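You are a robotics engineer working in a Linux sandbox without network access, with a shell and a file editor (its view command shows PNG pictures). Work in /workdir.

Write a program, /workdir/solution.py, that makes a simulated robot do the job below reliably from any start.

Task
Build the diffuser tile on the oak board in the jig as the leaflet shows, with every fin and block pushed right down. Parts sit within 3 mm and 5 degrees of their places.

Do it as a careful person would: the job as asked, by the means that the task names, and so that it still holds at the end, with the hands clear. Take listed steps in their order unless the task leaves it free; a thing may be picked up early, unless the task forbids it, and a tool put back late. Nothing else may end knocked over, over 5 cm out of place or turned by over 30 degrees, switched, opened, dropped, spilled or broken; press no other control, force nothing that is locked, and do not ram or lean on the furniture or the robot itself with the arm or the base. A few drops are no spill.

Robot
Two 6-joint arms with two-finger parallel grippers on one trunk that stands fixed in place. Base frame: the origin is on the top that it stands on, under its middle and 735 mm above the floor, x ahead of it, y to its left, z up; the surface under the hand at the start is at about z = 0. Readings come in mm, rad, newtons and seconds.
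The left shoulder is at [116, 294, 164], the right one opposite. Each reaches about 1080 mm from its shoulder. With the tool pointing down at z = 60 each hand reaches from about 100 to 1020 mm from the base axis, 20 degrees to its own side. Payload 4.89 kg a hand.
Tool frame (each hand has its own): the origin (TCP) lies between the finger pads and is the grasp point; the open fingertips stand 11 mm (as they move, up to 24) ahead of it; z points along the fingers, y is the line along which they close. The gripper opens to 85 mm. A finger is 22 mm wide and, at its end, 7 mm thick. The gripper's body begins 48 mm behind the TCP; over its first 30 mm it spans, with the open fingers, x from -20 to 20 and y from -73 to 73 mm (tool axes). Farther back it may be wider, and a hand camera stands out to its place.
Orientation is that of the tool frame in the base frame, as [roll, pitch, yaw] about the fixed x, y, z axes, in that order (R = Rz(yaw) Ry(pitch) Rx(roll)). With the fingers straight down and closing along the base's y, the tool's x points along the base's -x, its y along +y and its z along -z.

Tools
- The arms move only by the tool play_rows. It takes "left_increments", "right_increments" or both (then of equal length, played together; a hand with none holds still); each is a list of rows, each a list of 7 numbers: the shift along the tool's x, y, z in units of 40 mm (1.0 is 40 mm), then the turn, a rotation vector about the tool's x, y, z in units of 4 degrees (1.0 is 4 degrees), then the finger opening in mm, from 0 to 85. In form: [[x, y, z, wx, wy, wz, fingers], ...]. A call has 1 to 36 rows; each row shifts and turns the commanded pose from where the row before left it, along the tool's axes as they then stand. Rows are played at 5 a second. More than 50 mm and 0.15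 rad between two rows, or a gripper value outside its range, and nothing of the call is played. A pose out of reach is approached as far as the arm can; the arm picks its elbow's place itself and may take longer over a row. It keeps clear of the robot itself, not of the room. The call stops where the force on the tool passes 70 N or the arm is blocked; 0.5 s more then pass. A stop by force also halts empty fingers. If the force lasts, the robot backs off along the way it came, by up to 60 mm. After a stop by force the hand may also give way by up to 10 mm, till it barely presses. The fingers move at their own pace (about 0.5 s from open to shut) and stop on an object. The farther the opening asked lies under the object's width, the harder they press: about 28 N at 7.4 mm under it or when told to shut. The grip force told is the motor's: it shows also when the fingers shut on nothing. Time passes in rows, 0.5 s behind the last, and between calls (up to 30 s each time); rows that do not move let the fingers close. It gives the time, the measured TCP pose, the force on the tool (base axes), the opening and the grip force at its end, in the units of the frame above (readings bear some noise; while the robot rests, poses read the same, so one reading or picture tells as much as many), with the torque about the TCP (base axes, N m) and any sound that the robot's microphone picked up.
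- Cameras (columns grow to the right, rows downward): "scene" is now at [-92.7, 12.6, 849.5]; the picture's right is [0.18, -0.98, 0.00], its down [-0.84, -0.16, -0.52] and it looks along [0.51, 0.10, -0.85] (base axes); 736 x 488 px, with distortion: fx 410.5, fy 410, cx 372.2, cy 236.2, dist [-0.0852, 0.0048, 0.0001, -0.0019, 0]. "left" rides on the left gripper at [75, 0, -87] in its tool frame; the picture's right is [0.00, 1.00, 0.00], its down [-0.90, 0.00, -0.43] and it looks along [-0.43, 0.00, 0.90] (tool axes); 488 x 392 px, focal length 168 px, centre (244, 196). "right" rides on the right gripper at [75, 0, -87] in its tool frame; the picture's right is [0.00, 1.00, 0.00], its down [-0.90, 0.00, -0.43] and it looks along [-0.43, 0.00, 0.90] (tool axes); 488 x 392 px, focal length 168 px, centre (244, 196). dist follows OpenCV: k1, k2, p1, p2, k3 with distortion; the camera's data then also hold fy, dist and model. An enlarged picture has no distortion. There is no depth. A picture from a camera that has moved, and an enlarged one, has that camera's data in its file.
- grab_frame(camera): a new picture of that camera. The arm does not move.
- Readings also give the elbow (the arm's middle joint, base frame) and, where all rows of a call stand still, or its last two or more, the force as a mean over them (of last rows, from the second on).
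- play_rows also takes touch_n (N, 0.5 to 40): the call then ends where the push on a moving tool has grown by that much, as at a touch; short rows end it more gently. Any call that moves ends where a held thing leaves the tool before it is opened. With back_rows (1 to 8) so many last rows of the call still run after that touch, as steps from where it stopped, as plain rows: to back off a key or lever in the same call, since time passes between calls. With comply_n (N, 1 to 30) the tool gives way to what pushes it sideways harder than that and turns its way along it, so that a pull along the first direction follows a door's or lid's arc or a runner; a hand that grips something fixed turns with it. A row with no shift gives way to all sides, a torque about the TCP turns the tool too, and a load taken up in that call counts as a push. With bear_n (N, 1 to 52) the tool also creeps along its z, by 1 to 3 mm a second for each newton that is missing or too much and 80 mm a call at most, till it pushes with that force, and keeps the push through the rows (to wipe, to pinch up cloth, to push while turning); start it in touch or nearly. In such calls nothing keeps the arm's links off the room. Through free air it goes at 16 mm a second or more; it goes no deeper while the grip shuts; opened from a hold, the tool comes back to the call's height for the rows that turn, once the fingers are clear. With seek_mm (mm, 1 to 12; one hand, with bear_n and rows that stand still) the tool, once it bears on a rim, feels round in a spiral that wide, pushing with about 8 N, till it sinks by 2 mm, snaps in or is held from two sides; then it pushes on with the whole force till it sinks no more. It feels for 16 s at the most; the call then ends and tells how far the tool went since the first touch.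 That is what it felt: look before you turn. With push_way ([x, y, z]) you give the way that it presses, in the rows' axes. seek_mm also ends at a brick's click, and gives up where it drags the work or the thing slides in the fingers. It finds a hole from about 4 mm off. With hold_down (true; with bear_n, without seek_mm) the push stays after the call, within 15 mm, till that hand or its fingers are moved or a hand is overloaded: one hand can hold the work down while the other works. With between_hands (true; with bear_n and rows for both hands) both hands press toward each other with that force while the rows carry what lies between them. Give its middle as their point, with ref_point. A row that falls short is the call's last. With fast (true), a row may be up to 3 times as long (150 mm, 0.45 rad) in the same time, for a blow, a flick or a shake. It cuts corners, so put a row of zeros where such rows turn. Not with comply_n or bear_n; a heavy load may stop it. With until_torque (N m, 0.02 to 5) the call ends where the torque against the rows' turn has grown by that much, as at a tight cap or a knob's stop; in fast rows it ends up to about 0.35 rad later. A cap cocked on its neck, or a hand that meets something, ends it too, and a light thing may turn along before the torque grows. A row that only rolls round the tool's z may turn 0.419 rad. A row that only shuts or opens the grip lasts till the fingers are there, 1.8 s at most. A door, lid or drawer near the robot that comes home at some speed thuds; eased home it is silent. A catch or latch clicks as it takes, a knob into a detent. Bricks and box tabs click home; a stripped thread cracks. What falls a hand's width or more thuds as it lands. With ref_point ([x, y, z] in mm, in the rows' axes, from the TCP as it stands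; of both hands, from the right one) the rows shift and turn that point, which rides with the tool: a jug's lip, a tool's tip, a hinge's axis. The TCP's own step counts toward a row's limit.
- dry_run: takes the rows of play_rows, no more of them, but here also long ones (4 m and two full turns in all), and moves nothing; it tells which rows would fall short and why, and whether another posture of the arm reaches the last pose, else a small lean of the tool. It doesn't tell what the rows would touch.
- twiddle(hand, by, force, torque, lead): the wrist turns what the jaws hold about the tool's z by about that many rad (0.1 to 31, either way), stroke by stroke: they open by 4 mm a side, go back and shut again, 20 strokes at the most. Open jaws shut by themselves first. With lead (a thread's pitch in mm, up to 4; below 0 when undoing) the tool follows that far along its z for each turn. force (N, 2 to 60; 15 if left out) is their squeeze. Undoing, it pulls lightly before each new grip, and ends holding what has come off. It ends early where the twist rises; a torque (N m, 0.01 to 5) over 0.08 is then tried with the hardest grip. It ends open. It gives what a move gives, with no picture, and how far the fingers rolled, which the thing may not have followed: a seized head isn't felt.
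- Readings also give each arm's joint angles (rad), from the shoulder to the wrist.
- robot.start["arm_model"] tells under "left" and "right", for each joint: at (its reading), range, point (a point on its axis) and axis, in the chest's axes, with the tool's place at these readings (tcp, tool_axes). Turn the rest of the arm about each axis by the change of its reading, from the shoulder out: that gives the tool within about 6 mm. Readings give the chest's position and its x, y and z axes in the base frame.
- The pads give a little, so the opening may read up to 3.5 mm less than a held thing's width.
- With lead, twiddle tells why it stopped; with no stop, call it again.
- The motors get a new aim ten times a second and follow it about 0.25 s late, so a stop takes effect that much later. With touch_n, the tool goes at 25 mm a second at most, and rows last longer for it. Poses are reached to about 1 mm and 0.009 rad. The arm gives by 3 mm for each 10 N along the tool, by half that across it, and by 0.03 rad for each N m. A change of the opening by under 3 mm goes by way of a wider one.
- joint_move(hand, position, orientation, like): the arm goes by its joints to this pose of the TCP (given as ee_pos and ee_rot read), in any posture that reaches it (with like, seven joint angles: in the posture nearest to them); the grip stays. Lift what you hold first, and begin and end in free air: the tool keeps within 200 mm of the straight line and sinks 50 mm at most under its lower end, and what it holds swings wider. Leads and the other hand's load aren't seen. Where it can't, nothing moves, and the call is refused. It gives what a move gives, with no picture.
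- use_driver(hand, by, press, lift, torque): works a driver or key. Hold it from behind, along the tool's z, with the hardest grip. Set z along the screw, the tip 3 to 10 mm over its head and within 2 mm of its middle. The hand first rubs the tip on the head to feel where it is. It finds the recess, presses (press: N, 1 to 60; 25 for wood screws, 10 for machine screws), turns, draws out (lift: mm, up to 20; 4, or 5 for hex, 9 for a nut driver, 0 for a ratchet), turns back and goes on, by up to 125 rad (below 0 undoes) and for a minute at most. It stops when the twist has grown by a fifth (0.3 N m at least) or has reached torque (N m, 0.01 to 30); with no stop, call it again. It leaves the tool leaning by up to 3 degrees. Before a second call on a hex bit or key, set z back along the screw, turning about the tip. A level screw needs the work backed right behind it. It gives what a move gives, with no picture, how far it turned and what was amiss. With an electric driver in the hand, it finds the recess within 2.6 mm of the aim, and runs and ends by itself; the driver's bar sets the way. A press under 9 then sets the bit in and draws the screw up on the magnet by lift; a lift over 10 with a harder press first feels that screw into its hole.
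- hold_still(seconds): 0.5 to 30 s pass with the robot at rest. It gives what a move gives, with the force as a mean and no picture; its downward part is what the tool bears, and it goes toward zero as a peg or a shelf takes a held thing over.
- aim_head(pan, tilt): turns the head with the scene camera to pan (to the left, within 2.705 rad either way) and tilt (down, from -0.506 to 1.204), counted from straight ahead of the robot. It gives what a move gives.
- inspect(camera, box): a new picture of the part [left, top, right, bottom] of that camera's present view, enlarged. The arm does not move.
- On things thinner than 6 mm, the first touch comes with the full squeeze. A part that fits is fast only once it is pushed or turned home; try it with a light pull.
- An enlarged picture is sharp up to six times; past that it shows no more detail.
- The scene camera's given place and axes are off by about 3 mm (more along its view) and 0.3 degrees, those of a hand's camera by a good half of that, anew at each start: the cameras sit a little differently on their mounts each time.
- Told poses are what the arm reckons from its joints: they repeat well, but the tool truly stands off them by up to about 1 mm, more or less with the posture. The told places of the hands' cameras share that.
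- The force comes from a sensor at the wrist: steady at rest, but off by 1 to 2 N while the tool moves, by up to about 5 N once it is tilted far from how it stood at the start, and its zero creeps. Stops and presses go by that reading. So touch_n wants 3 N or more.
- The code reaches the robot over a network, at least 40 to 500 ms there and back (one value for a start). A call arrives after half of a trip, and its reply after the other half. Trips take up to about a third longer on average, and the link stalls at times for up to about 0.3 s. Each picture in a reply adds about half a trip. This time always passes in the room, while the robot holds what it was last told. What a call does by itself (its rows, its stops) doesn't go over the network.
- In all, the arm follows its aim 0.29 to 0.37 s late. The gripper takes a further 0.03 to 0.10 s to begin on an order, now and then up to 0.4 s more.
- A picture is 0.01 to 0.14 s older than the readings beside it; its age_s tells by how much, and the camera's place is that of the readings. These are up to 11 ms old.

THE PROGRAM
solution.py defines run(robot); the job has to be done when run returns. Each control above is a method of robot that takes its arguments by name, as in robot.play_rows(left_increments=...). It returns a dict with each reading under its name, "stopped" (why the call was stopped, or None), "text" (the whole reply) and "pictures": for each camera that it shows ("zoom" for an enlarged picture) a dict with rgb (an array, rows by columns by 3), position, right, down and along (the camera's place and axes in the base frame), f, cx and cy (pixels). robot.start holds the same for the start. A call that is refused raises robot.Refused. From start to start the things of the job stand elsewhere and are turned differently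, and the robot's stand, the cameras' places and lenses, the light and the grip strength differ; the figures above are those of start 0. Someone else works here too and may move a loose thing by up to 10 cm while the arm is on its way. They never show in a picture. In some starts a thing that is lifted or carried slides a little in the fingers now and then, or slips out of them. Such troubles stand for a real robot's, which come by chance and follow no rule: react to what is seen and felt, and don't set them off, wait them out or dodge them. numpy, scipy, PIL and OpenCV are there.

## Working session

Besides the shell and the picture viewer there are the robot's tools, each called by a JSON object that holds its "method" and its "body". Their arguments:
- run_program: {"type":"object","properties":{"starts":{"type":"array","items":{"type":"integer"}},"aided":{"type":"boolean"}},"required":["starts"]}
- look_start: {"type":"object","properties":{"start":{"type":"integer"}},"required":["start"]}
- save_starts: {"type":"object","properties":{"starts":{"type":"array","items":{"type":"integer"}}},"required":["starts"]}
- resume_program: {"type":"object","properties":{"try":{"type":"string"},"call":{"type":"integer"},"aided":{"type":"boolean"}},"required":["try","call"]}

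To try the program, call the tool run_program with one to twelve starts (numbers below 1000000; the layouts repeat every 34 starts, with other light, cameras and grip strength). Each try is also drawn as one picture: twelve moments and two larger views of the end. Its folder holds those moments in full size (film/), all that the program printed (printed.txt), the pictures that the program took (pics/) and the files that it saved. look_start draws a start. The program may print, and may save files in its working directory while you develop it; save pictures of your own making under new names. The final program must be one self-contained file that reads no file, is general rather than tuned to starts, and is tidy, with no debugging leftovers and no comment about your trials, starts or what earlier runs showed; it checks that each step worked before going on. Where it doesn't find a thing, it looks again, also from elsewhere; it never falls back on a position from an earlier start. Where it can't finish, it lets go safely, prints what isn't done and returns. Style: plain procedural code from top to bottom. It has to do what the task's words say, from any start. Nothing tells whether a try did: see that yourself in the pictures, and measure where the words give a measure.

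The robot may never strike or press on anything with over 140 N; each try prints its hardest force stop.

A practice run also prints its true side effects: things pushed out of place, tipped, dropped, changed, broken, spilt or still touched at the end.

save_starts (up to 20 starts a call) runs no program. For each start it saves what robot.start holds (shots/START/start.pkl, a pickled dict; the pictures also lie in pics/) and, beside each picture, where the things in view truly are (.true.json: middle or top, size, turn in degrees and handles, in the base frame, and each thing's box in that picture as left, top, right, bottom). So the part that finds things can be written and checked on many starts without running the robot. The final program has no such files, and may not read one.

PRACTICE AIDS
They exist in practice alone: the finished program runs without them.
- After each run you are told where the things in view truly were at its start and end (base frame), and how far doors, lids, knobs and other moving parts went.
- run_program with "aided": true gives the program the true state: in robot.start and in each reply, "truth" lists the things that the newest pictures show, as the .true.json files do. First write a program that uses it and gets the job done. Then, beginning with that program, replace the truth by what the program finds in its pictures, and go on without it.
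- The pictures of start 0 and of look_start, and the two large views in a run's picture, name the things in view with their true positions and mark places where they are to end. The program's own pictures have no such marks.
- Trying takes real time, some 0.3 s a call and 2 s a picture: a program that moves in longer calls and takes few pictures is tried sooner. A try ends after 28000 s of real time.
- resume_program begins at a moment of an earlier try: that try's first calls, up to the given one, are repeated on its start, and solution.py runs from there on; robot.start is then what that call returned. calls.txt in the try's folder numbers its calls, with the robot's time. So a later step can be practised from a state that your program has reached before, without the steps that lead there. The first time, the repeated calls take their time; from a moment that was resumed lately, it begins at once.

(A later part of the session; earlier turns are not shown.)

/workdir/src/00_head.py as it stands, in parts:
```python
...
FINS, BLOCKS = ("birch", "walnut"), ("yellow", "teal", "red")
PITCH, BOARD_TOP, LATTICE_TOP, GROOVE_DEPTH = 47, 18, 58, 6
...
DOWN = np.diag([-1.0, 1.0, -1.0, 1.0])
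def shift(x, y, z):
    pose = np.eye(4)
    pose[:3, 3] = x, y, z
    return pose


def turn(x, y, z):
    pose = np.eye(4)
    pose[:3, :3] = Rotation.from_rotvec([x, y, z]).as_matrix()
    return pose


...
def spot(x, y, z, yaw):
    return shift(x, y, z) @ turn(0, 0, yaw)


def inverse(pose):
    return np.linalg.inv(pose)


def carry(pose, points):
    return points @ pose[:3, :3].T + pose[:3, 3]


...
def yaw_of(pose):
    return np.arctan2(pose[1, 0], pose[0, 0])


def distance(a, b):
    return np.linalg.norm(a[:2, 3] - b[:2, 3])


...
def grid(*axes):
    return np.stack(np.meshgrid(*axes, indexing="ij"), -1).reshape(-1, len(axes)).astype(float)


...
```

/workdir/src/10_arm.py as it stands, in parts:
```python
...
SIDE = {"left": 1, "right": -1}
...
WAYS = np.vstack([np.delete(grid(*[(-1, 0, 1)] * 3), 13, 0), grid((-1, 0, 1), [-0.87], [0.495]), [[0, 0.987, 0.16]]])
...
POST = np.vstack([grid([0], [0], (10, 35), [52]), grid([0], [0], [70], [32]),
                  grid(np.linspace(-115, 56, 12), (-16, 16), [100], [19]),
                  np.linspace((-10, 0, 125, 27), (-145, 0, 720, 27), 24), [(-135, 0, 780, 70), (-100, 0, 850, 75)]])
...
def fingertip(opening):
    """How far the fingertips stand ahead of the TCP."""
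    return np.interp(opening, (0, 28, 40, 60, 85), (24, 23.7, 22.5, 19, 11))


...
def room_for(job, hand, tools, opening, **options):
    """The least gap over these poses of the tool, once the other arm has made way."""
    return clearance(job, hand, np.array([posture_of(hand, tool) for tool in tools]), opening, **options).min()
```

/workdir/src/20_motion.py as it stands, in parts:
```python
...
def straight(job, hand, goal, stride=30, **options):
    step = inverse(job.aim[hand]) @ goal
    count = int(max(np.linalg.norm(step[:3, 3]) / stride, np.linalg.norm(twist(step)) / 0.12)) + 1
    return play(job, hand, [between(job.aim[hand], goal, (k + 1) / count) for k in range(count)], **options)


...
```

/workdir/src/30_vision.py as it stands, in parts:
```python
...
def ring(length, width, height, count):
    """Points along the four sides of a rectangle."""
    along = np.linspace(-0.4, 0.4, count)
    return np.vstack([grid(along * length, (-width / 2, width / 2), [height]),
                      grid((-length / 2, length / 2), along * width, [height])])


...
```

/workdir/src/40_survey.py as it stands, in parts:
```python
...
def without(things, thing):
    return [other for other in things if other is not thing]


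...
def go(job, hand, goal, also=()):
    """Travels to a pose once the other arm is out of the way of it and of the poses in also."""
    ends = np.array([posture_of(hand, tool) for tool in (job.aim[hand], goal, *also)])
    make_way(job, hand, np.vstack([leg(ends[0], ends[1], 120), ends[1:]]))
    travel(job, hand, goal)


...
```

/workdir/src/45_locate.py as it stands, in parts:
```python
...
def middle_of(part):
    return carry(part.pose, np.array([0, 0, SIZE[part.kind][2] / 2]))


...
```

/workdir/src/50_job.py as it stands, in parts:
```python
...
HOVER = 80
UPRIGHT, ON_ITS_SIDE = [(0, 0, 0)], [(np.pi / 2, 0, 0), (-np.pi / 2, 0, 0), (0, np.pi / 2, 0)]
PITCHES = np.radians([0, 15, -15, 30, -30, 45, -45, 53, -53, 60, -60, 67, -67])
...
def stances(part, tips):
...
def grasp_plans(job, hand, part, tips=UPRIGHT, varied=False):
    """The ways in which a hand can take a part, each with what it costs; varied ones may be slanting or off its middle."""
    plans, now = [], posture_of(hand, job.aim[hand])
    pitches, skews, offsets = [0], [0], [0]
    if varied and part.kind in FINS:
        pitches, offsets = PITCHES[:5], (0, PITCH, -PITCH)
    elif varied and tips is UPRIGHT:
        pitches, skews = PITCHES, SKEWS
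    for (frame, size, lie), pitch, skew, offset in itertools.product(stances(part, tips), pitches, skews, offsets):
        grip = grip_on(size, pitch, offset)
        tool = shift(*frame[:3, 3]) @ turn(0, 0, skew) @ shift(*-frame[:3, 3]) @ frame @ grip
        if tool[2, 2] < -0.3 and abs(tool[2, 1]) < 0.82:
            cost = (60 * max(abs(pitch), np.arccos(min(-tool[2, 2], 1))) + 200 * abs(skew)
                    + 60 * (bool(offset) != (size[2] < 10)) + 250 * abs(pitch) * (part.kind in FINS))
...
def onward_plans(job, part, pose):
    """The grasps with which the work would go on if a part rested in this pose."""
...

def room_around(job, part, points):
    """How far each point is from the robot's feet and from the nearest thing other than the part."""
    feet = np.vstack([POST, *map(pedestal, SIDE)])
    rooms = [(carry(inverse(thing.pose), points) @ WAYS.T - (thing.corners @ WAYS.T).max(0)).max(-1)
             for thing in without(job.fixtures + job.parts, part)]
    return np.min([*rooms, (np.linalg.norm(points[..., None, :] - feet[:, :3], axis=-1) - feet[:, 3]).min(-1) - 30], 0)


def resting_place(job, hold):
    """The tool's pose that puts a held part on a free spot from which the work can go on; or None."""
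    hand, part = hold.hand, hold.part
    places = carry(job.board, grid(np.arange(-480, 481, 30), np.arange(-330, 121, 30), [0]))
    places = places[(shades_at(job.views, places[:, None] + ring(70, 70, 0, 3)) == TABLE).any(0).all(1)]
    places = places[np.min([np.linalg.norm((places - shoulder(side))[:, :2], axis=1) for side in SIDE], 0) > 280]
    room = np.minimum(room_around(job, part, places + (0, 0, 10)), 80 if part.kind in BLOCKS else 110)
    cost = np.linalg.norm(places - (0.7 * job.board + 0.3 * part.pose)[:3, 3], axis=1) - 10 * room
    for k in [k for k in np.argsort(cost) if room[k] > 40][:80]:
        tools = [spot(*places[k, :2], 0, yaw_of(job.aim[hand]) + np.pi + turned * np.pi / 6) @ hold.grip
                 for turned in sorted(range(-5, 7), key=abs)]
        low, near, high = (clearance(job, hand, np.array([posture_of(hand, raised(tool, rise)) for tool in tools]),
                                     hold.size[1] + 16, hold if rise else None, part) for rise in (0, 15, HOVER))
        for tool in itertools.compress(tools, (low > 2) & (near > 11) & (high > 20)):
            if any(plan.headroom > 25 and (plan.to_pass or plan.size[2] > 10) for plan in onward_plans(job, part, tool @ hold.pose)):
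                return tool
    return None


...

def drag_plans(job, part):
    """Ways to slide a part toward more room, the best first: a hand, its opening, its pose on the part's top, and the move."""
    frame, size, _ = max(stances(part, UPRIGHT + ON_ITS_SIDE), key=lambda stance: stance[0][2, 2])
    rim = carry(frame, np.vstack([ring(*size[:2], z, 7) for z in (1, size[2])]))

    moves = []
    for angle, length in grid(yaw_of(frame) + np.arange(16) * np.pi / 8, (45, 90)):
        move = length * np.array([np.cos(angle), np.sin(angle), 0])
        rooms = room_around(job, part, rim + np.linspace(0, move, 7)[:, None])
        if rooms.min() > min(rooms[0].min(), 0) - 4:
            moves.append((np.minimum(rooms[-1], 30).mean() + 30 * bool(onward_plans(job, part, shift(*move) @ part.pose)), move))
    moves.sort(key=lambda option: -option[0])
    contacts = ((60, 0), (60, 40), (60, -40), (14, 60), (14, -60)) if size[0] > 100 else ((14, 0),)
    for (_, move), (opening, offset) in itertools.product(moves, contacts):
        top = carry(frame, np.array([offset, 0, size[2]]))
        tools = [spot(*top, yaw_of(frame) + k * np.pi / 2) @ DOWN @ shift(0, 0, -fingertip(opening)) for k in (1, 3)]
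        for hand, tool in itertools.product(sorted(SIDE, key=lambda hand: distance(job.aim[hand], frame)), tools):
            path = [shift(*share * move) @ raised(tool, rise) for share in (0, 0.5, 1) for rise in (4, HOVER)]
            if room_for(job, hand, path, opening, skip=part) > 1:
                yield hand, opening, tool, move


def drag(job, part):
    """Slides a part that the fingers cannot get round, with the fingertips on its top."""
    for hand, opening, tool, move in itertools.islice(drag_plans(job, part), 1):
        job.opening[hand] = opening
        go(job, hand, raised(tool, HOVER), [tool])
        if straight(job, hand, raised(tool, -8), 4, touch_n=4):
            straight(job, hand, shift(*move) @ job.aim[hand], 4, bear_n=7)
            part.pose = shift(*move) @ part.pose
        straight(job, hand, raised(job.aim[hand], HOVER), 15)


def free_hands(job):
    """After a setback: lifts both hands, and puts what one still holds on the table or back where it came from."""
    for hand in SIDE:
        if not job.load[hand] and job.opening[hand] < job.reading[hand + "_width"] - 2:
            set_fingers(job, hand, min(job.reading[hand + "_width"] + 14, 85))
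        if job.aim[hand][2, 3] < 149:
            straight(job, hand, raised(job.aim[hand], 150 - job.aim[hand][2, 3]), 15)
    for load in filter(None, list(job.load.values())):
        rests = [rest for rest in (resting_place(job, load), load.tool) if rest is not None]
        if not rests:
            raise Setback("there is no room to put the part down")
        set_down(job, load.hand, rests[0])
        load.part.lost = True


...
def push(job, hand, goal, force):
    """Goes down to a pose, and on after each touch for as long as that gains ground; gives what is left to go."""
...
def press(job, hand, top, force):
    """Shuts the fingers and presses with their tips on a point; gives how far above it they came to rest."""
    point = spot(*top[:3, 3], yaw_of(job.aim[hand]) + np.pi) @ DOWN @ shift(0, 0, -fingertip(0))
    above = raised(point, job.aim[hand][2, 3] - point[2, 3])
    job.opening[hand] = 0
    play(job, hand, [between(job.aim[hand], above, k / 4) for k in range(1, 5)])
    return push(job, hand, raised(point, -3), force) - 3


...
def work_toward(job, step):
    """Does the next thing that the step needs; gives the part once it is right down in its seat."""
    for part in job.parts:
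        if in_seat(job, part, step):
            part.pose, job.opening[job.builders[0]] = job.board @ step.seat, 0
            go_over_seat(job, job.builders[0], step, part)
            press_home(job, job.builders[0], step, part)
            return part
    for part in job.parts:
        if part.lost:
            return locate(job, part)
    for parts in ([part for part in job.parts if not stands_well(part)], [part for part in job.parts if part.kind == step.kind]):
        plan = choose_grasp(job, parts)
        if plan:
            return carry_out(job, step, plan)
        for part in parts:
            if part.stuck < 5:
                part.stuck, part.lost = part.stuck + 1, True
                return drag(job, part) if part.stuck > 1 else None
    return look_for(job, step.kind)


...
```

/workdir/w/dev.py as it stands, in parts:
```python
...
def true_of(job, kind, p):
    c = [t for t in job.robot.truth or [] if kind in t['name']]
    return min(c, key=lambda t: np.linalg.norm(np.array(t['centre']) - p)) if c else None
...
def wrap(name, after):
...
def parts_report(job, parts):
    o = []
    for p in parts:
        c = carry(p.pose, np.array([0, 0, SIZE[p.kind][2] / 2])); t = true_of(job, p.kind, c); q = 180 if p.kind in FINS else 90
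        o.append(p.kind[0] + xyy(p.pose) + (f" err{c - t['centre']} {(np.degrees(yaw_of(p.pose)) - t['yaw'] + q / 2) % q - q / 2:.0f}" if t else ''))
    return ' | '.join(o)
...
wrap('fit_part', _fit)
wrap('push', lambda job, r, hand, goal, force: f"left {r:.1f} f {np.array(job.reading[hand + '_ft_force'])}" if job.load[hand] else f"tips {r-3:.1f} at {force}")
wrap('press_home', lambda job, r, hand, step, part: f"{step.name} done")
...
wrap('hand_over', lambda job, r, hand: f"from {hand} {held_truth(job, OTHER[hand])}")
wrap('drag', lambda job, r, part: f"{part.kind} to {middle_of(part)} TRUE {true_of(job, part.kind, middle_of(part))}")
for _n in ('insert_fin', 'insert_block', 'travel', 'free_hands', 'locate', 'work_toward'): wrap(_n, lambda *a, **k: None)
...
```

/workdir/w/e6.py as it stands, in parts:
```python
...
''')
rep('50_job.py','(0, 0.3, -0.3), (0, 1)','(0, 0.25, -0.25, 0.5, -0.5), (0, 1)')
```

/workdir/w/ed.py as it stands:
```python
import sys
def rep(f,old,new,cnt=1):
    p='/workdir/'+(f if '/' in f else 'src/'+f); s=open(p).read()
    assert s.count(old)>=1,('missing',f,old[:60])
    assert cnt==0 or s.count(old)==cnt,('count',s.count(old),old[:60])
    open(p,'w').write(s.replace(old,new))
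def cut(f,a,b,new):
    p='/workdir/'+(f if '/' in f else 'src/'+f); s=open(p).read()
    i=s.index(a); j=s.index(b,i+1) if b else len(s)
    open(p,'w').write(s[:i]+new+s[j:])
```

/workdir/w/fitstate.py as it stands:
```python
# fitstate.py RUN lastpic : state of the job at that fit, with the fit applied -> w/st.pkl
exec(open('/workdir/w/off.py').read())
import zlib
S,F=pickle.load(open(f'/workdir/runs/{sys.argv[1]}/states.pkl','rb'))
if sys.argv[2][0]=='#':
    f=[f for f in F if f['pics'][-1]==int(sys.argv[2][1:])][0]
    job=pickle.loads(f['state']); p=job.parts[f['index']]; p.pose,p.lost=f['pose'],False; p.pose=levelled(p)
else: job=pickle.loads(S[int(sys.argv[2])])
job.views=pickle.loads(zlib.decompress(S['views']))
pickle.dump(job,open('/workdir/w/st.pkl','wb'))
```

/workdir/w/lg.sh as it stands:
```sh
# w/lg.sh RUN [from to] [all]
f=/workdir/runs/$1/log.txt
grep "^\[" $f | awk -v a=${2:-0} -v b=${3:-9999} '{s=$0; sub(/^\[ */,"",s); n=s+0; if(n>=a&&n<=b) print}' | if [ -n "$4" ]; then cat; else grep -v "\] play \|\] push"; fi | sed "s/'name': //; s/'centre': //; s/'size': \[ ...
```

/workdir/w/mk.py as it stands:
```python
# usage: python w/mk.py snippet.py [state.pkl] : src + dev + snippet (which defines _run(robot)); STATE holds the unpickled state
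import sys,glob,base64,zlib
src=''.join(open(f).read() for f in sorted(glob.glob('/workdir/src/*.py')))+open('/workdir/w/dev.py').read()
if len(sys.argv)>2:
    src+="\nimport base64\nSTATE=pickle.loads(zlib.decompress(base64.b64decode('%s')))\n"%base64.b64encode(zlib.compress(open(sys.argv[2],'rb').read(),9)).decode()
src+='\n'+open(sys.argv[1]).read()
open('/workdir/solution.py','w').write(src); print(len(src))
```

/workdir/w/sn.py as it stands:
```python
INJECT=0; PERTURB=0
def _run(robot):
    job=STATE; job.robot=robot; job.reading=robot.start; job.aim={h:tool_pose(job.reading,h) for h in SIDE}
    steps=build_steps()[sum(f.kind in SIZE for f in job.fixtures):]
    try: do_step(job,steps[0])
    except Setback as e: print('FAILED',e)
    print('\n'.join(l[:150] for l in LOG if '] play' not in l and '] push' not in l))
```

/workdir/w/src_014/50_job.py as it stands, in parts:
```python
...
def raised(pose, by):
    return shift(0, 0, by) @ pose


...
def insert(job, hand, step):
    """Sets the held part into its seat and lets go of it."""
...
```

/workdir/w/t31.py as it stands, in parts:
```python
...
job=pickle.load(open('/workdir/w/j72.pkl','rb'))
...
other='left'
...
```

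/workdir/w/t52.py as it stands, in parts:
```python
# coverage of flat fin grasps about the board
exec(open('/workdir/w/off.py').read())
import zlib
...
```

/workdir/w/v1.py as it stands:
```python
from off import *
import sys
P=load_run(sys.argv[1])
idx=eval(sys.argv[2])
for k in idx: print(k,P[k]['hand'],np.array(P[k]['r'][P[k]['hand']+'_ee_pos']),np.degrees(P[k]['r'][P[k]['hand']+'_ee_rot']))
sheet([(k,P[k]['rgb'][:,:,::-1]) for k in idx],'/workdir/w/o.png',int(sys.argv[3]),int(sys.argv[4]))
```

```bash
cd /workdir; W=170 sh w/lg.sh 036_start6035 40 62 all; W=170 sh w/lg.sh 036_start6030 60 67 all; sed -n 61,67p runs/036_start6030/calls.txt; grep -h "tips" runs/036_*/log.txt | awk '{print $(NF-2)}' | awk '$1<1.9 && $1>-3.5' | sort -n | uniq -c | awk '{printf "%s:%s ",$2,$1}'
```

```text
[ 41  103.8] push tips -0.1 at 12
[ 42  105.2] calibrate left True board (530.0,75.1,-0.1,-179.9) mount [ 75.2  -2.2 -90.6]
[ 45  111.3] look_closely #15 l b(740.6,-22.6,6.0,-20.4) err[-0.4  0.4 -0. ] -0
[ 49  119.8] play l (740.6,-22.6,135.9,159.6)  true-held [-0.2  0.4  0.6] tilt 0 z[86.0, 132.0]
[ 49  119.8] grasp l birch [167.   6.  46.] (740.6,-22.6,55.9,159.6) tilt 0 open 28.0 gap 5 w 6.0 
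[ 50  121.8] play l (530.1,4.6,149.8,-179.9)  true-held [0.1 0.4 0.5] tilt 0 z[100.0, 147.0]
[ 52  124.5] INJECT down 0.07 at [530.2, 4.6, 127.9] w 0.0
[ 52  124.5] SETBACK in play the birch part slipped out of the fingers [('left', '(530.2,4.6,127.9,-180.0)', 0.0)]
[ 57  136.9] push tips -1.8 at 12
[ 58  138.1] press_home birch fin 1 done
[ 61  141.2] look_closely #16 l b(753.2,11.1,6.0,-20.3) err[0.2 0.1 0. ] -0
[ 61  147.1] INJECT travel 0.94 at [530.1, 5.5, 149.5] w 0.0
[ 61  147.1] SETBACK in play the birch part slipped out of the fingers [('left', '(530.1,5.5,149.5,179.7)', 0.0)]
[ 65  158.5] push tips -0.9 at 12
[ 66  159.7] press_home birch fin 1 done
61 147.1 s play_rows
62 148.3 s play_rows
63 149.5 s play_rows
64 151.1 s play_rows
65 158.5 s play_rows
66 159.7 s play_rows
67 161.9 s play_rows
-3.4:1 -3.3:2 -2.6:1 -2.3:2 -2.2:1 -1.8:1 -1.4:1 -0.9:2 -0.8:1 -0.6:1 -0.5:4 -0.4:8 -0.3:12 -0.2:15 -0.1:19 -0.0:3 0.0:11 0.1:10 0.2:2 0.3:2 0.6:1 
```

```bash
cd /workdir; cat > w/e1.py <<'EOF'
import sys; sys.path.insert(0,'/workdir/w')
from ed import *
rep('50_job.py','return push(job, hand, raised(point, -3), force) - 3','return push(job, hand, raised(point, -7), force) - 7')
rep('w/dev.py','tips {r-3:.1f}','tips {r-7:.1f}')
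EOF
python w/e1.py; W=185 sh w/lg.sh 036_start6046 85 260 | grep -v look_for | head -40
```

```text
[ 88  192.0] press_home birch fin 2 done
[ 91  195.6] look_closely #21 l b(763.4,194.3,6.0,32.8) err[0.4 0.3 0. ] -0
[ 95  204.3] SETBACK in play the birch part slipped out of the fingers [('left', '(763.4,194.3,135.9,-147.2)', 0.0)]
[ 96  205.4] SETBACK in play stopped in row 1 (left hand): the held thing left the tool; the commanded pose is now the measured one [('left', '(763.5,194.8,141.5,-147.5)', 0.0)]
[104  215.8] fit_part #24 birch score 0.39 mid [751.2 214.5  26.1] yaw 33 tilt 31 TRUE ([750.0, 214.0, 26.0], -147.0, 33)
[110  233.9] fit_part #27 birch score 0.27 mid [751.3 213.5  24.2] yaw -147 tilt 32 TRUE ([750.0, 214.0, 26.0], -147.0, 33)
[116  248.0] fit_part #30 birch score 0.31 mid [751.3 213.4  21.3] yaw 33 tilt 33 TRUE ([750.0, 214.0, 26.0], -147.0, 33)
[116  248.0] drag birch to [751.3 213.4  21.3] TRUE {'birch fin', [750.0, 214.0, 26.0], 'yaw': -147.0, 'tilt': 33, [5.0, 47.0]}
[122  264.5] fit_part #33 birch score 0.39 mid [750.2 214.1  25. ] yaw -147 tilt 31 TRUE ([750.0, 214.0, 26.0], -147.0, 33)
[122  264.5] drag birch to [750.2 214.1  25. ] TRUE {'birch fin', [750.0, 214.0, 26.0], 'yaw': -147.0, 'tilt': 33, [5.0, 47.0]}
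[129  283.1] fit_part #36 birch score 0.36 mid [751.3 213.3  22.2] yaw -148 tilt 34 TRUE ([750.0, 214.0, 26.0], -147.0, 33)
[129  283.1] drag birch to [751.3 213.3  22.2] TRUE {'birch fin', [750.0, 214.0, 26.0], 'yaw': -147.0, 'tilt': 33, [5.0, 47.0]}
[136  301.9] fit_part #39 birch score 0.36 mid [750.6 213.7  23.4] yaw 33 tilt 33 TRUE ([750.0, 214.0, 26.0], -147.0, 33)
[136  301.9] drag birch to [750.6 213.7  23.4] TRUE {'birch fin', [750.0, 214.0, 26.0], 'yaw': -147.0, 'tilt': 33, [5.0, 47.0]}
[142  320.5] fit_part #42 birch score 0.27 mid [750.3 213.6  31.3] yaw 33 tilt 30 TRUE ([750.0, 214.0, 26.0], -147.0, 33)
[148  335.5] fit_part #45 birch score 0.36 mid [751.  213.8  24.1] yaw 33 tilt 33 TRUE ([750.0, 214.0, 26.0], -147.0, 33)
[150  344.6] look_closely #46 l b(740.0,230.2,6.0,32.6) err[-2.   4.2  0. ] -0
[156  354.0] fit_part #49 birch score 0.24 mid [739.7 229.5  32.1] yaw 34 tilt 4 TRUE ([742.0, 226.0, 29.0], -147.0, 10)
[162  370.5] fit_part #52 birch score 0.19 mid [741.  229.5  30.4] yaw -147 tilt 5 TRUE ([742.0, 226.0, 29.0], -147.0, 10)
[168  388.8] fit_part #55 birch score 0.27 mid [739.7 232.4  33.9] yaw -149 tilt 11 TRUE ([742.0, 226.0, 29.0], -147.0, 10)
[171  404.1] SETBACK in grasp the fingers met something on the way down [('left', '(781.2,252.7,49.9,-147.3)', 19.5)]
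[180  417.9] fit_part #58 birch score 0.41 mid [752.1 211.   25.7] yaw -148 tilt 31 TRUE ([752.0, 210.0, 26.0], -148.0, 33)
[184  440.4] SETBACK in grasp the fingers did not close on the birch part [('left', '(744.7,222.8,48.7,-148.3)', 13.5)]
[193  455.1] fit_part #61 birch score 0.41 mid [759.1 199.7  25.7] yaw -148 tilt 33 TRUE ([759.0, 199.0, 26.0], -148.0, 33)
[197  477.7] SETBACK in grasp the fingers did not close on the birch part [('left', '(750.9,211.7,48.4,-148.2)', 13.5)]
[206  495.1] fit_part #64 birch score 0.50 mid [766.8 189.7  24.4] yaw -149 tilt 40 TRUE ([766.0, 189.0, 25.0], -149.0, 40)
[216  514.5] fit_part #68 birch score 0.26 mid [754.4 212.3  32.1] yaw 31 tilt 3 TRUE ([758.0, 203.0, 32.0], -149.0, 21)
[223  528.6] fit_part #71 birch score 0.30 mid [752.7 213.4  32.1] yaw -149 tilt 6 TRUE ([758.0, 203.0, 32.0], -149.0, 21)
[229  544.6] fit_part #74 birch score 0.32 mid [754.5 211.5  32.1] yaw -149 tilt 2 TRUE ([758.0, 203.0, 32.0], -149.0, 21)
[237  563.5] fit_part #77 birch score 0.27 mid [755.4 207.9  33. ] yaw 31 tilt 10 TRUE ([758.0, 203.0, 32.0], -149.0, 21)
[243  578.5] fit_part #80 birch score 0.23 mid [755.2 208.1  31.2] yaw -149 tilt 9 TRUE ([758.0, 203.0, 32.0], -149.0, 21)
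[252  598.0] fit_part #83 birch score 0.30 mid [754.7 207.8  27.1] yaw -150 tilt 9 TRUE ([758.0, 203.0, 32.0], -149.0, 21)
[256  622.5] drag birch to [799.9 130.   27.1] TRUE {'birch fin', [769.0, 186.0, 26.0], 'yaw': -149.0, 'tilt': 33, [5.0, 47.0]}
```

```bash
cd /workdir; python w/v1.py 036_start6046 "[22,23,24,46,47,48]" 3 520 >/dev/null; W=175 sh w/lg.sh 036_start6046 257 420 | cut -c1-175 | head -24
```

```text
[265  638.4] fit_part #86 birch score 0.15 mid [761.8 199.1  66.1] yaw 31 tilt 175 TRUE ([761.0, 198.0, 29.0], -149.0, 10)
[271  657.9] fit_part #89 birch score 0.16 mid [762.3 197.7  58.6] yaw -150 tilt 166 TRUE ([761.0, 198.0, 29.0], -149.0, 10)
[277  672.7] fit_part #92 birch score 0.18 mid [635.6  64.9  23.1] yaw 92 tilt 162 TRUE ([530.0, 51.0, 35.0], 180.0, 0)
[279  681.8] look_for #93 birch b(774.5,177.1,6.7,-149.3) err[-2.2  3.7 -1.6] -0 | b(807.5,139.9,0.0,0.0) err[ 38.5 -46.1  -3. ] -31 TRUE [([530.0, 51.0, 35.0], 180.0, 0), ([7
[285  694.5] fit_part #96 birch score 0.15 mid [760.6 155.8  29.8] yaw -149 tilt 11 TRUE ([769.0, 186.0, 26.0], -149.0, 33)
[291  708.3] fit_part #99 birch score 0.23 mid [757.5 204.9  36.8] yaw 32 tilt 16 TRUE ([761.0, 198.0, 29.0], -149.0, 10)
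[298  723.0] fit_part #102 birch score 0.21 mid [761.7 199.5  58.7] yaw 32 tilt 167 TRUE ([761.0, 198.0, 29.0], -149.0, 10)
[301  735.4] look_for #103 birch b(774.5,177.1,6.7,-149.3) err[-2.2  3.7 -1.6] -0 TRUE [([530.0, 51.0, 35.0], 180.0, 0), ([761.0, 198.0, 29.0], -149.0, 10), ([769.0, 186.0, 26
[304  740.6] look_for #104 birch b(774.5,177.1,6.7,-149.3) err[-2.2  3.7 -1.6] -0 | b(799.0,135.0,0.0,0.0) err[ 30. -51.  -3.] -31 TRUE [([530.0, 51.0, 35.0], 180.0, 0), ([761
[311  752.8] fit_part #107 birch score 0.16 mid [762.3 197.2  61. ] yaw -150 tilt 157 TRUE ([761.0, 198.0, 29.0], -149.0, 10)
[318  767.2] fit_part #110 birch score 0.21 mid [757.3 206.2  34.2] yaw -149 tilt 29 TRUE ([761.0, 198.0, 29.0], -149.0, 10)
[325  783.8] fit_part #113 birch score 0.24 mid [757.4 205.6  34.1] yaw -149 tilt 25 TRUE ([761.0, 198.0, 29.0], -149.0, 10)
[329  800.6] look_for #114 birch b(774.5,177.1,6.7,-149.3) err[-2.2  3.7 -1.6] -0 TRUE [([530.0, 51.0, 35.0], 180.0, 0), ([761.0, 198.0, 29.0], -149.0, 10), ([769.0, 186.0, 26
[333  808.9] look_for #115 birch b(774.5,177.1,6.7,-149.3) err[-2.2  3.7 -1.6] -0 | b(794.7,133.0,0.0,0.0) err[ 25.7 -53.   -3. ] -31 TRUE [([530.0, 51.0, 35.0], 180.0, 0), ([
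[340  820.8] fit_part #118 birch score 0.14 mid [633.6  79.   28.6] yaw -90 tilt 25 TRUE ([530.0, 51.0, 35.0], 180.0, 0)
[346  834.5] fit_part #121 birch score 0.23 mid [758.4 205.5  32.3] yaw -150 tilt 13 TRUE ([761.0, 198.0, 29.0], -149.0, 10)
[355  852.7] fit_part #124 birch score 0.24 mid [758.3 206.   32.2] yaw 31 tilt 13 TRUE ([761.0, 198.0, 29.0], -149.0, 10)
[357  864.7] look_for #125 birch b(774.5,177.1,6.7,-149.3) err[-2.2  3.7 -1.6] -0 | b(804.3,140.6,0.0,0.0) err[ 35.3 -45.4  -3. ] -31 TRUE [([530.0, 51.0, 35.0], 180.0, 0), ([
[363  877.4] fit_part #128 birch score 0.15 mid [765.2 193.8  66.5] yaw -149 tilt 166 TRUE ([761.0, 198.0, 29.0], -149.0, 10)
[371  892.8] fit_part #131 birch score 0.24 mid [758.8 205.3  34.2] yaw -149 tilt 15 TRUE ([761.0, 198.0, 29.0], -149.0, 10)
[377  906.6] fit_part #134 birch score 0.25 mid [757.9 205.   33.9] yaw 31 tilt 13 TRUE ([761.0, 198.0, 29.0], -149.0, 10)
[380  919.0] look_for #135 birch b(774.5,177.1,6.7,-149.3) err[-2.2  3.7 -1.6] -0 TRUE [([530.0, 51.0, 35.0], 180.0, 0), ([761.0, 198.0, 29.0], -149.0, 10), ([769.0, 186.0, 26
[383  924.1] look_for #136 birch b(774.5,177.1,6.7,-149.3) err[-2.2  3.7 -1.6] -0 | b(800.0,137.5,0.0,0.0) err[ 31.  -48.5  -3. ] -31 TRUE [([530.0, 51.0, 35.0], 180.0, 0), ([
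[390  936.5] fit_part #139 birch score 0.19 mid [758.  205.2  35.3] yaw 30 tilt 28 TRUE ([761.0, 198.0, 29.0], -149.0, 10)
```

View /workdir/w/o.png

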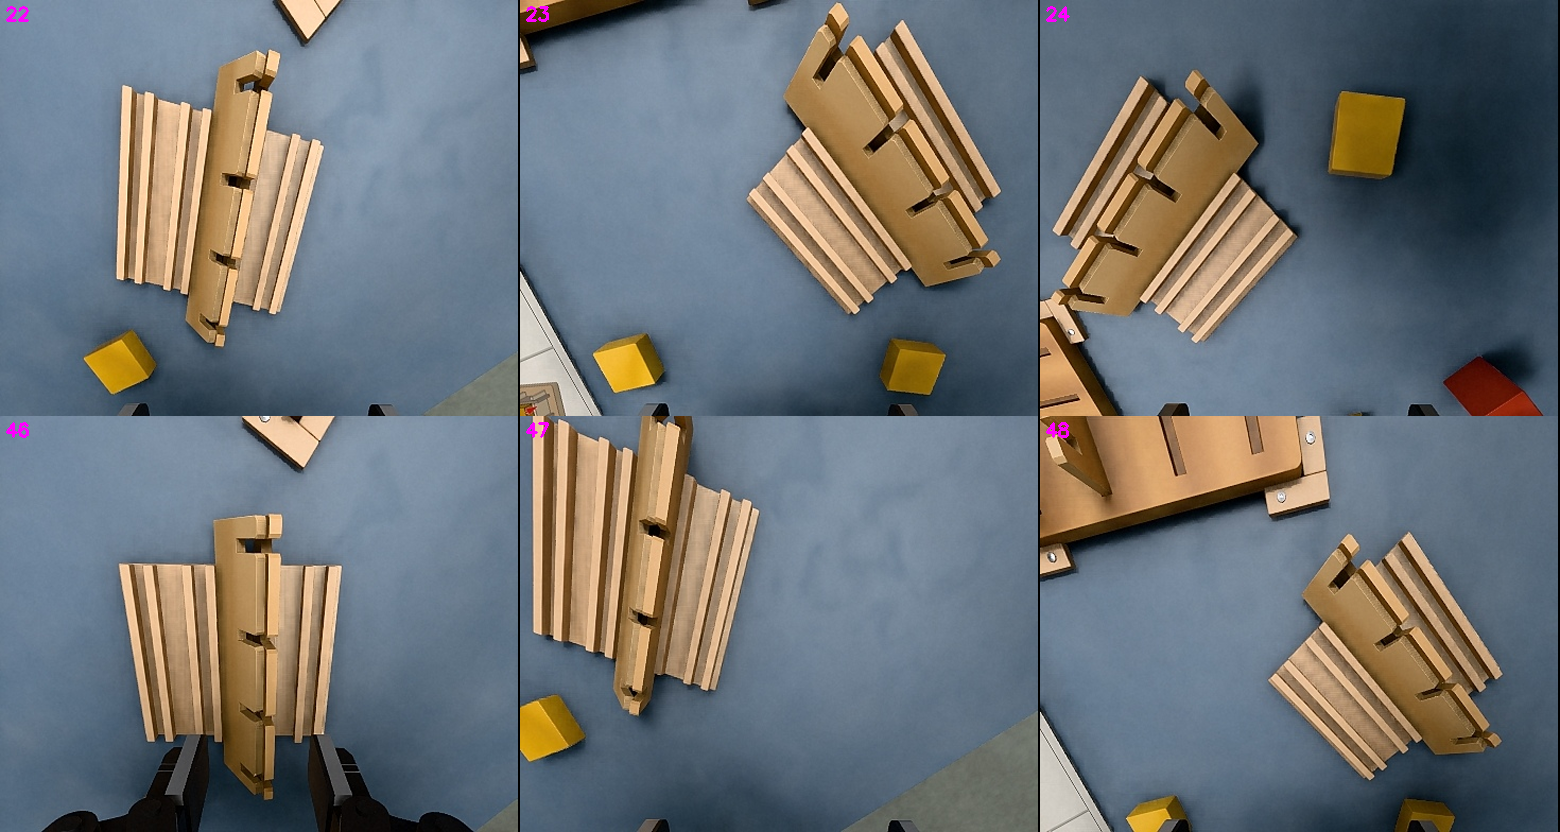

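```bash
cd /workdir; cat > w/e1.py <<'EOF'
import sys; sys.path.insert(0,'/workdir/w')
from ed import *
cut('50_job.py','def room_around','def resting_place','''def room_around(things, points):
    """How far each point is from the robot's feet and from the nearest of these things."""
    feet = np.vstack([POST, *map(pedestal, SIDE)])
    rooms = [(carry(inverse(thing.pose), points) @ WAYS.T - (thing.corners @ WAYS.T).max(0)).max(-1) for thing in things]
    return np.min([*rooms, (np.linalg.norm(points[..., None, :] - feet[:, :3], axis=-1) - feet[:, 3]).min(-1) - 30], 0)


''')
rep('50_job.py','''    room = np.minimum(room_around(job, part, places + (0, 0, 10)), 80 if part.kind in BLOCKS else 110)
''','''    room = room_around(without(job.fixtures + job.parts, part), places + (0, 0, 10)).clip(max=80 if part.kind in BLOCKS else 110)
''')
rep('50_job.py','pitches, offsets = PITCHES[:5], (0, PITCH, -PITCH)','pitches, offsets = PITCHES[:5], np.array([0, 1, -1]) * (56 if tips is UPRIGHT else PITCH)')
cut('50_job.py','def drag_plans','def free_hands','''def drag_plans(job, part):
    """Ways to slide a part toward more room with the fingertips on its top, the best first; a fin on edge only goes lengthwise."""
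    frame, size, _ = max(stances(part, UPRIGHT + ON_ITS_SIDE), key=lambda stance: stance[0][2, 2])
    rim = carry(frame, np.vstack([ring(*size[:2], z, 7) for z in (1, size[2])]))
    things = [thing for thing in without(job.fixtures + job.parts, part) if room_around([thing], rim).min() > -5]
    moves = []
    for angle, length in grid((0, np.pi), [50]) if size[1] < 10 else grid(np.arange(16) * np.pi / 8, (45, 90)):
        move = length * turn(0, 0, yaw_of(frame) + angle)[:3, 0]
        rooms = room_around(things, rim + np.linspace(0, move, 7)[:, None])
        if rooms.min() > min(rooms[0].min(), 0) - 4:
            moves.append((rooms[-1].clip(max=30).mean() + 30 * bool(onward_plans(job, part, shift(*move) @ part.pose)), move))
    moves.sort(key=lambda option: -option[0])
    contacts = ((60, 0), (60, 40), (60, -40), (14, 60), (14, -60)) if size[0] > 100 else ((14, 0),)
    hands = sorted(SIDE, key=lambda hand: distance(job.aim[hand], frame))
    for (_, move), (opening, offset), hand, facing in itertools.product(moves, contacts, hands, (1, -1)):
        top = spot(*carry(frame, np.array([offset, 0, size[2]])), yaw_of(frame) + facing * np.pi / 2)
        tool = top @ DOWN @ shift(0, 0, -fingertip(opening))
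        path = [shift(*share * move) @ raised(tool, rise) for share in (0, 0.5, 1) for rise in (4, HOVER)]
        if room_for(job, hand, path, opening, skip=part) > 1:
            yield Record(hand=hand, part=part, opening=opening, tool=tool, move=move)


def make_room(job, part):
    """Slides a part that the fingers cannot get round, or else a part that hems it in."""
    nearest = sorted(job.parts, key=lambda other: np.linalg.norm(middle_of(other) - middle_of(part)))[:2]
    plan = next((plan for other in nearest if distance(other.pose, part.pose) < 90 for plan in drag_plans(job, other)), None)
    if plan:
        job.opening[plan.hand] = plan.opening
        go(job, plan.hand, raised(plan.tool, HOVER), [plan.tool])
        if straight(job, plan.hand, raised(plan.tool, -8), 4, touch_n=4):
            plan.part.pose = shift(*plan.move) @ plan.part.pose
            straight(job, plan.hand, shift(*plan.move) @ job.aim[plan.hand], 4, bear_n=7)
        straight(job, plan.hand, raised(job.aim[plan.hand], HOVER), 15)


''')
rep('50_job.py','return drag(job, part) if','return make_room(job, part) if')
rep('w/dev.py','''wrap('drag', lambda job, r, part: f"{part.kind} to {middle_of(part)} TRUE {true_of(job, part.kind, middle_of(part))}")''',
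'''wrap('make_room', lambda job, r, part: parts_report(job, [p for p in job.parts if distance(p.pose, part.pose) < 90]))''')
EOF
python w/e1.py; python w/fitstate.py 036_start6046 '#24'; python w/mk.py w/sn.py w/st.pkl
```

```text
147227
```

{"method": "resume_program", "body": {"try": "036_start6046", "call": 104, "aided": true}}

```text
start 6046: the program ran to its end; ended at 383 s after 72 calls; force stops 0; side effects: none; picture: runs/037_start6046/film.png
truly, at the start (base frame, mm): birch fin middle [724.0, 254.0, 29.0], turned -147.0 degrees; walnut fin middle [365.0, 32.0, 26.0], turned -90.0 degrees; birch fin middle [743.0, 224.0, 29.0], turned -147.0 degrees; walnut fin middle [329.0, 32.0, 26.0], turned -90.0 degrees; birch fin middle [763.0, 193.0, 29.0], turned -147.0 degrees; walnut fin middle [293.0, 32.0, 26.0], turned -90.0 degrees; birch fin middle [782.0, 163.0, 29.0], turned -147.0 degrees; walnut fin middle [257.0, 32.0, 26.0], turned -90.0 degrees; medium teal block middle [192.0, 97.0, 23.0], turned -166.0 degrees; short yellow block middle [896.0, 233.0, 13.0], turned 162.0 degrees; tall red block middle [75.0, 113.0, 32.0], turned 177.0 degrees; short yellow block middle [846.0, -11.0, 13.0], turned -176.0 degrees; tall red block middle [198.0, -19.0, 32.0], turned -154.0 degrees; medium teal block middle [103.0, 38.0, 23.0], turned -173.0 degrees; tall red block middle [972.0, 21.0, 32.0], turned -148.0 degrees; medium teal block middle [180.0, 239.0, 23.0], turned 163.0 degrees
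truly, at the end (base frame, mm): birch fin middle [530.0, 51.0, 35.0], turned 180.0 degrees; walnut fin middle [365.0, 32.0, 26.0], turned -90.0 degrees; birch fin middle [710.0, 206.0, 29.0], turned -146.0 degrees; walnut fin middle [329.0, 32.0, 26.0], turned -90.0 degrees; birch fin middle [531.0, 98.0, 35.0], turned 180.0 degrees; walnut fin middle [293.0, 32.0, 26.0], turned -90.0 degrees; birch fin middle [530.0, 4.0, 35.0], turned 180.0 degrees; walnut fin middle [257.0, 32.0, 26.0], turned -90.0 degrees; medium teal block middle [192.0, 97.0, 23.0], turned -166.0 degrees; short yellow block middle [896.0, 233.0, 13.0], turned 162.0 degrees; tall red block middle [75.0, 113.0, 32.0], turned 177.0 degrees; short yellow block middle [846.0, -11.0, 13.0], turned -176.0 degrees; tall red block middle [198.0, -19.0, 32.0], turned -154.0 degrees; medium teal block middle [103.0, 38.0, 23.0], turned -173.0 degrees; tall red block middle [972.0, 21.0, 32.0], turned -148.0 degrees; medium teal block middle [180.0, 239.0, 23.0], turned 163.0 degrees
[  7  228.3] fit_part #2 birch score 0.26 mid [751.4 213.6  25.4] yaw -147 tilt 32 TRUE ([750.0, 214.0, 26.0], -147.0, 33)
[ 14  242.6] fit_part #5 birch score 0.30 mid [751.4 213.6  23.9] yaw 33 tilt 32 TRUE ([750.0, 214.0, 26.0], -147.0, 33)
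[ 18  264.3] make_room b(758.4,203.6,4.4,32.8) err[ 4.4  1.6 -3.1] -0 | b(705.2,198.8,6.0,33.0) err[-3.8 -6.2  0. ] 0
[ 26  276.5] fit_part #8 birch score 0.30 mid [748.  212.7  25. ] yaw 34 tilt 31 TRUE ([747.0, 213.0, 26.0], -147.0, 33)
[ 34  291.9] fit_part #11 birch score 0.34 mid [748.3 212.3  22. ] yaw 34 tilt 33 TRUE ([747.0, 213.0, 26.0], -147.0, 33)
[ 38  312.9] make_room b(797.3,229.9,2.7,33.6) err[13.  8. -5.] -0
[ 47  324.4] fit_part #14 birch score 0.45 mid [777.9 233.   26.5] yaw -146 tilt 30 TRUE ([777.0, 232.0, 27.0], -146.0, 30)
[ 52  343.4] grasp l birch [167.   6.  46.] (817.2,275.2,49.8,-146.4) tilt 30 open 28.0 gap 11 w 5.9 RELAY
[ 57  356.7] set_down l (569.8,243.0,49.9,128.2)
[ 59  358.1] look_closely #15 l b(534.5,288.4,0.0,-52.1) err[0.5 0.4 0. ] -0
[ 63  366.7] grasp l birch [167.   6.  46.] (534.5,288.4,49.9,127.9) tilt 0 open 28.0 gap 25 w 5.9 
[ 72  382.9] press_home birch fin 3 done
calls 72 pics 16 [ 72  382.9]
```

```bash
cd /workdir; grep -n "def make_room\|def drag_plans\|raised(point, -7)" src/50_job.py; W=175 sh w/lg.sh 036_start6049 135 240 | head -30
```

```text
233:def drag_plans(job, part):
255:def make_room(job, part):
302:    return push(job, hand, raised(point, -7), force) - 7
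[141  302.8] SETBACK in grasp the fingers did not close on the birch part [('right', '(524.8,126.2,34.1,-178.9)', 52.0)]
[150  321.9] fit_part #30 birch score 0.50 mid [577.7 126.6  21.5] yaw -180 tilt 89 TRUE ([578.0, 126.0, 21.0], 180.0, 90)
[155  351.3] drag birch to [577.7 216.6  21.5] TRUE {'birch fin', [578.0, 184.0, 14.0], 'yaw': 180.0, 'tilt': 60, [0.0, 28.0]}
[161  361.8] fit_part #33 birch score 0.65 mid [577.7 184.   13.9] yaw -180 tilt 59 TRUE ([578.0, 184.0, 14.0], 180.0, 60)
[167  381.3] SETBACK in grasp the fingers did not close on the birch part [('left', '(525.3,198.0,37.5,-172.4)', 34.0)]
[175  393.1] fit_part #36 birch score 0.60 mid [578.2 183.8  13.6] yaw -0 tilt 60 TRUE ([578.0, 183.0, 14.0], 180.0, 59)
[181  413.9] SETBACK in grasp the fingers did not close on the birch part [('left', '(631.2,196.2,37.5,172.5)', 34.4)]
[191  428.2] fit_part #39 birch score 0.65 mid [578.1 183.4  14.1] yaw 0 tilt 60 TRUE ([578.0, 183.0, 14.0], 180.0, 60)
[197  448.2] SETBACK in grasp the fingers did not close on the birch part [('left', '(619.1,196.6,37.5,-172.2)', 34.0)]
[207  462.6] fit_part #42 birch score 0.66 mid [577.9 183.5  13.9] yaw 180 tilt 61 TRUE ([578.0, 183.0, 14.0], 180.0, 60)
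[213  481.9] SETBACK in grasp the fingers did not close on the birch part [('left', '(578.1,197.7,41.5,179.9)', 34.0)]
[222  494.3] fit_part #45 birch score 0.85 mid [618.2 234.6   3.3] yaw -175 tilt 87 TRUE ([619.0, 234.0, 3.0], -175.0, 90)
[229  517.5] grasp l birch [167.  46.   6.] (571.4,230.0,22.4,5.0) tilt 0 open 68.0 gap 8 w 46.0 RELAY
[238  544.7] hand_over from left true-held [-0.8 -0.1 -0.3] tilt 45 z[337.0, 374.0]
[238  544.7] SETBACK in work_toward there is no room to stand the fin [('left', '(431.1,82.5,440.7,-28.7)', 67.7), ('right', '(423.1,-31.0,375.3,151.4)', 6.0)]
[238  544.7] SETBACK in free_hands there is no room to put the part down [('left', '(431.1,82.5,440.7,-28.7)', 67.7), ('right', '(423.1,-31.0,375.3,151.4)', 6.0)]
[238  544.7] SETBACK in free_hands there is no room to put the part down [('left', '(431.1,82.5,440.7,-28.7)', 67.7), ('right', '(423.1,-31.0,375.3,151.4)', 6.0)]
[238  544.7] SETBACK in free_hands there is no room to put the part down [('left', '(431.1,82.5,440.7,-28.7)', 67.7), ('right', '(423.1,-31.0,375.3,151.4)', 6.0)]
[238  544.7] SETBACK in free_hands there is no room to put the part down [('left', '(431.1,82.5,440.7,-28.7)', 67.7), ('right', '(423.1,-31.0,375.3,151.4)', 6.0)]
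[238  544.7] SETBACK in free_hands there is no room to put the part down [('left', '(431.1,82.5,440.7,-28.7)', 67.7), ('right', '(423.1,-31.0,375.3,151.4)', 6.0)]
[238  544.7] SETBACK in free_hands there is no room to put the part down [('left', '(431.1,82.5,440.7,-28.7)', 67.7), ('right', '(423.1,-31.0,375.3,151.4)', 6.0)]
[238  544.7] SETBACK in free_hands there is no room to put the part down [('left', '(431.1,82.5,440.7,-28.7)', 67.7), ('right', '(423.1,-31.0,375.3,151.4)', 6.0)]
[238  544.7] SETBACK in free_hands there is no room to put the part down [('left', '(431.1,82.5,440.7,-28.7)', 67.7), ('right', '(423.1,-31.0,375.3,151.4)', 6.0)]
[238  544.7] SETBACK in free_hands there is no room to put the part down [('left', '(431.1,82.5,440.7,-28.7)', 67.7), ('right', '(423.1,-31.0,375.3,151.4)', 6.0)]
[238  544.7] SETBACK in free_hands there is no room to put the part down [('left', '(431.1,82.5,440.7,-28.7)', 67.7), ('right', '(423.1,-31.0,375.3,151.4)', 6.0)]
[238  544.7] SETBACK in free_hands there is no room to put the part down [('left', '(431.1,82.5,440.7,-28.7)', 67.7), ('right', '(423.1,-31.0,375.3,151.4)', 6.0)]
[238  544.7] SETBACK in free_hands there is no room to put the part down [('left', '(431.1,82.5,440.7,-28.7)', 67.7), ('right', '(423.1,-31.0,375.3,151.4)', 6.0)]
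[238  544.7] SETBACK in free_hands there is no room to put the part down [('left', '(431.1,82.5,440.7,-28.7)', 67.7), ('right', '(423.1,-31.0,375.3,151.4)', 6.0)]
```

```bash
cd /workdir; W=160 sh w/lg.sh 036_start6019 44 330 | head -52
```

```text
[ 47  119.8] grasp l birch [167.   6.  46.] (817.9,4.4,55.9,176.1) tilt 0 open 28.0 gap 7 w 6.0 
[ 49  123.5] INJECT travel 0.22 at [737.2, -1.1, 140.1] w 0.0
[ 49  123.5] SETBACK in play the birch part slipped out of the fingers [('left', '(737.2,-1.1,140.1,177.0)', 0.0)]
[ 56  134.0] fit_part #18 birch score 0.52 mid [798.   22.2  27.9] yaw 176 tilt 60 TRUE ([798.0, 21.0, 27.0], 176.0, 60)
[ 63  149.2] fit_part #21 birch score 0.56 mid [798.   22.   27.8] yaw -4 tilt 60 TRUE ([798.0, 21.0, 27.0], 176.0, 60)
[ 67  176.4] drag birch to [738.8  89.8  27.8] TRUE {'birch fin', [777.0, 33.0, 19.0], 'yaw': 166.0, 'tilt': 90, [16.0, 22.0]}
[ 75  187.9] fit_part #24 birch score 0.47 mid [776.3  33.4  19.5] yaw -15 tilt 85 TRUE ([777.0, 33.0, 19.0], 166.0, 90)
[ 80  213.8] SETBACK in grasp the fingers did not close on the birch part [('left', '(821.9,20.6,29.1,165.4)', 52.0)]
[ 88  227.7] fit_part #27 birch score 0.44 mid [776.7  30.   20.5] yaw -14 tilt 88 TRUE ([777.0, 29.0, 19.0], 166.0, 90)
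[ 94  245.9] SETBACK in grasp the fingers did not close on the birch part [('left', '(730.5,39.7,72.3,165.8)', 34.5)]
[103  258.8] fit_part #30 birch score 0.41 mid [776.8  28.8  20. ] yaw 166 tilt 90 TRUE ([777.0, 28.0, 19.0], 166.0, 90)
[111  288.2] SETBACK in grasp the fingers did not close on the birch part [('right', '(731.4,40.8,40.8,166.7)', 34.5)]
[121  309.0] fit_part #33 birch score 0.49 mid [776.2  17.1  19.4] yaw -12 tilt 92 TRUE ([776.0, 16.0, 19.0], 168.0, 90)
[126  333.7] SETBACK in grasp the fingers did not close on the birch part [('left', '(730.4,27.2,30.1,168.1)', 51.5)]
[135  346.5] fit_part #36 birch score 0.59 mid [777.   13.9  20.2] yaw -12 tilt 91 TRUE ([777.0, 13.0, 19.0], 168.0, 90)
[141  378.2] SETBACK in grasp the fingers did not close on the birch part [('left', '(731.0,23.8,30.7,-11.9)', 51.5)]
[149  394.0] fit_part #39 birch score 0.56 mid [777.1  10.5  19.9] yaw 168 tilt 89 TRUE ([777.0, 10.0, 19.0], 168.0, 90)
[154  421.1] SETBACK in grasp the fingers did not close on the birch part [('left', '(720.2,22.4,31.7,167.2)', 51.5)]
[162  436.4] fit_part #42 birch score 0.47 mid [778.4   6.9  18.9] yaw -12 tilt 89 TRUE ([778.0, 6.0, 19.0], 168.0, 90)
[167  461.3] drag birch to [822.6  15.4  18.9] TRUE {'birch fin', [805.0, 9.0, 19.0], 'yaw': 170.0, 'tilt': 90, [16.0, 22.0]}
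[176  471.5] fit_part #45 birch score 0.51 mid [805.   10.4  19.6] yaw 170 tilt 82 TRUE ([805.0, 9.0, 19.0], 170.0, 90)
[180  494.1] drag birch to [761.    0.8  19.6] TRUE {'birch fin', [776.0, 3.0, 19.0], 'yaw': 168.0, 'tilt': 90, [16.0, 22.0]}
[189  506.3] fit_part #48 birch score 0.58 mid [776.    3.3  20.4] yaw 168 tilt 95 TRUE ([776.0, 3.0, 19.0], 168.0, 90)
[193  530.5] drag birch to [820.2  11.6  20.4] TRUE {'birch fin', [809.0, 7.0, 19.0], 'yaw': 169.0, 'tilt': 90, [16.0, 22.0]}
[201  540.0] fit_part #51 birch score 0.58 mid [809.5   8.2  19.2] yaw 169 tilt 85 TRUE ([809.0, 7.0, 19.0], 169.0, 90)
[203  549.9] look_closely #52 l NOT SEEN birch(819.5,40.0,6.0,176.0){'birch fin', [827.0, 33.0, 29.0], 'yaw': 169.0, 'tilt': 10, [6.0, 52.0]}
[209  556.9] fit_part #55 birch score 0.39 mid [827.2  34.4  29.3] yaw 169 tilt 9 TRUE ([827.0, 33.0, 29.0], 169.0, 10)
[211  568.0] look_closely #56 l NOT SEEN birch(822.0,75.9,6.0,176.0){'birch fin', [832.0, 66.0, 29.0], 'yaw': 170.0, 'tilt': 0, [6.0, 52.0]}
[217  574.3] fit_part #59 birch score 0.40 mid [832.2  66.9  28.5] yaw 170 tilt 1 TRUE ([832.0, 66.0, 29.0], 170.0, 0)
[219  586.6] look_closely #60 l NOT SEEN birch(824.5,111.8,6.0,176.0){'birch fin', [838.0, 101.0, 29.0], 'yaw': 169.0, 'tilt': 0, [6.0, 52.0]}
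[225  594.4] fit_part #63 birch score 0.41 mid [838.  102.4  31.7] yaw 170 tilt 0 TRUE ([838.0, 101.0, 29.0], 169.0, 0)
[228  607.0] look_closely #64 l b(837.9,102.5,6.0,-10.6) err[-0.1  1.5  0. ] 0
[232  617.0] grasp l birch [167.   6.  46.] (837.9,102.5,55.9,169.4) tilt 0 open 28.0 gap 7 w 6.0 
[241  633.9] press_home birch fin 1 done
[249  646.1] fit_part #67 birch score 0.57 mid [809.5   8.3  19.8] yaw 169 tilt 86 TRUE ([809.0, 8.0, 19.0], 169.0, 90)
[251  656.5] look_closely #68 l b(832.3,66.7,6.0,-10.3) err[0.3 0.7 0. ] -0
[255  665.6] grasp l birch [167.   6.  46.] (832.3,66.7,55.9,169.7) tilt 0 open 28.0 gap 4 w 6.0 
[264  681.7] press_home birch fin 2 done
[270  691.8] fit_part #71 birch score 0.57 mid [809.    8.2  19.7] yaw -11 tilt 87 TRUE ([809.0, 8.0, 19.0], 169.0, 90)
[272  702.3] look_closely #72 l b(827.0,38.1,6.0,-10.7) err[1.  5.1 0. ] 0
[276  712.1] grasp l birch [167.   6.  46.] (827.0,38.1,55.9,169.3) tilt 0 open 28.0 gap 8 w 6.0 
[284  727.7] press_home birch fin 3 done
[291  736.9] fit_part #75 birch score 0.65 mid [810.3  14.8  20.1] yaw 169 tilt 90 TRUE ([810.0, 14.0, 19.0], 169.0, 90)
[298  762.9] grasp l birch [167.  46.   6.] (764.6,23.3,38.7,169.5) tilt 0 open 68.0 gap 5 w 46.0 RELAY
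[304  778.6] set_down l (604.2,244.7,25.4,-59.5)
[310  787.5] fit_part #78 birch score 0.90 mid [581.  284.4   3.8] yaw -59 tilt 91 TRUE ([581.0, 284.0, 3.0], -59.0, 90)
[317  811.2] grasp l birch [167.  46.   6.] (557.3,325.5,22.6,120.9) tilt 0 open 68.0 gap 8 w 46.0 RELAY
[325  831.4] hand_over from left true-held [-1.5 -0.8  0.6] tilt 45 z[337.0, 373.0]
```

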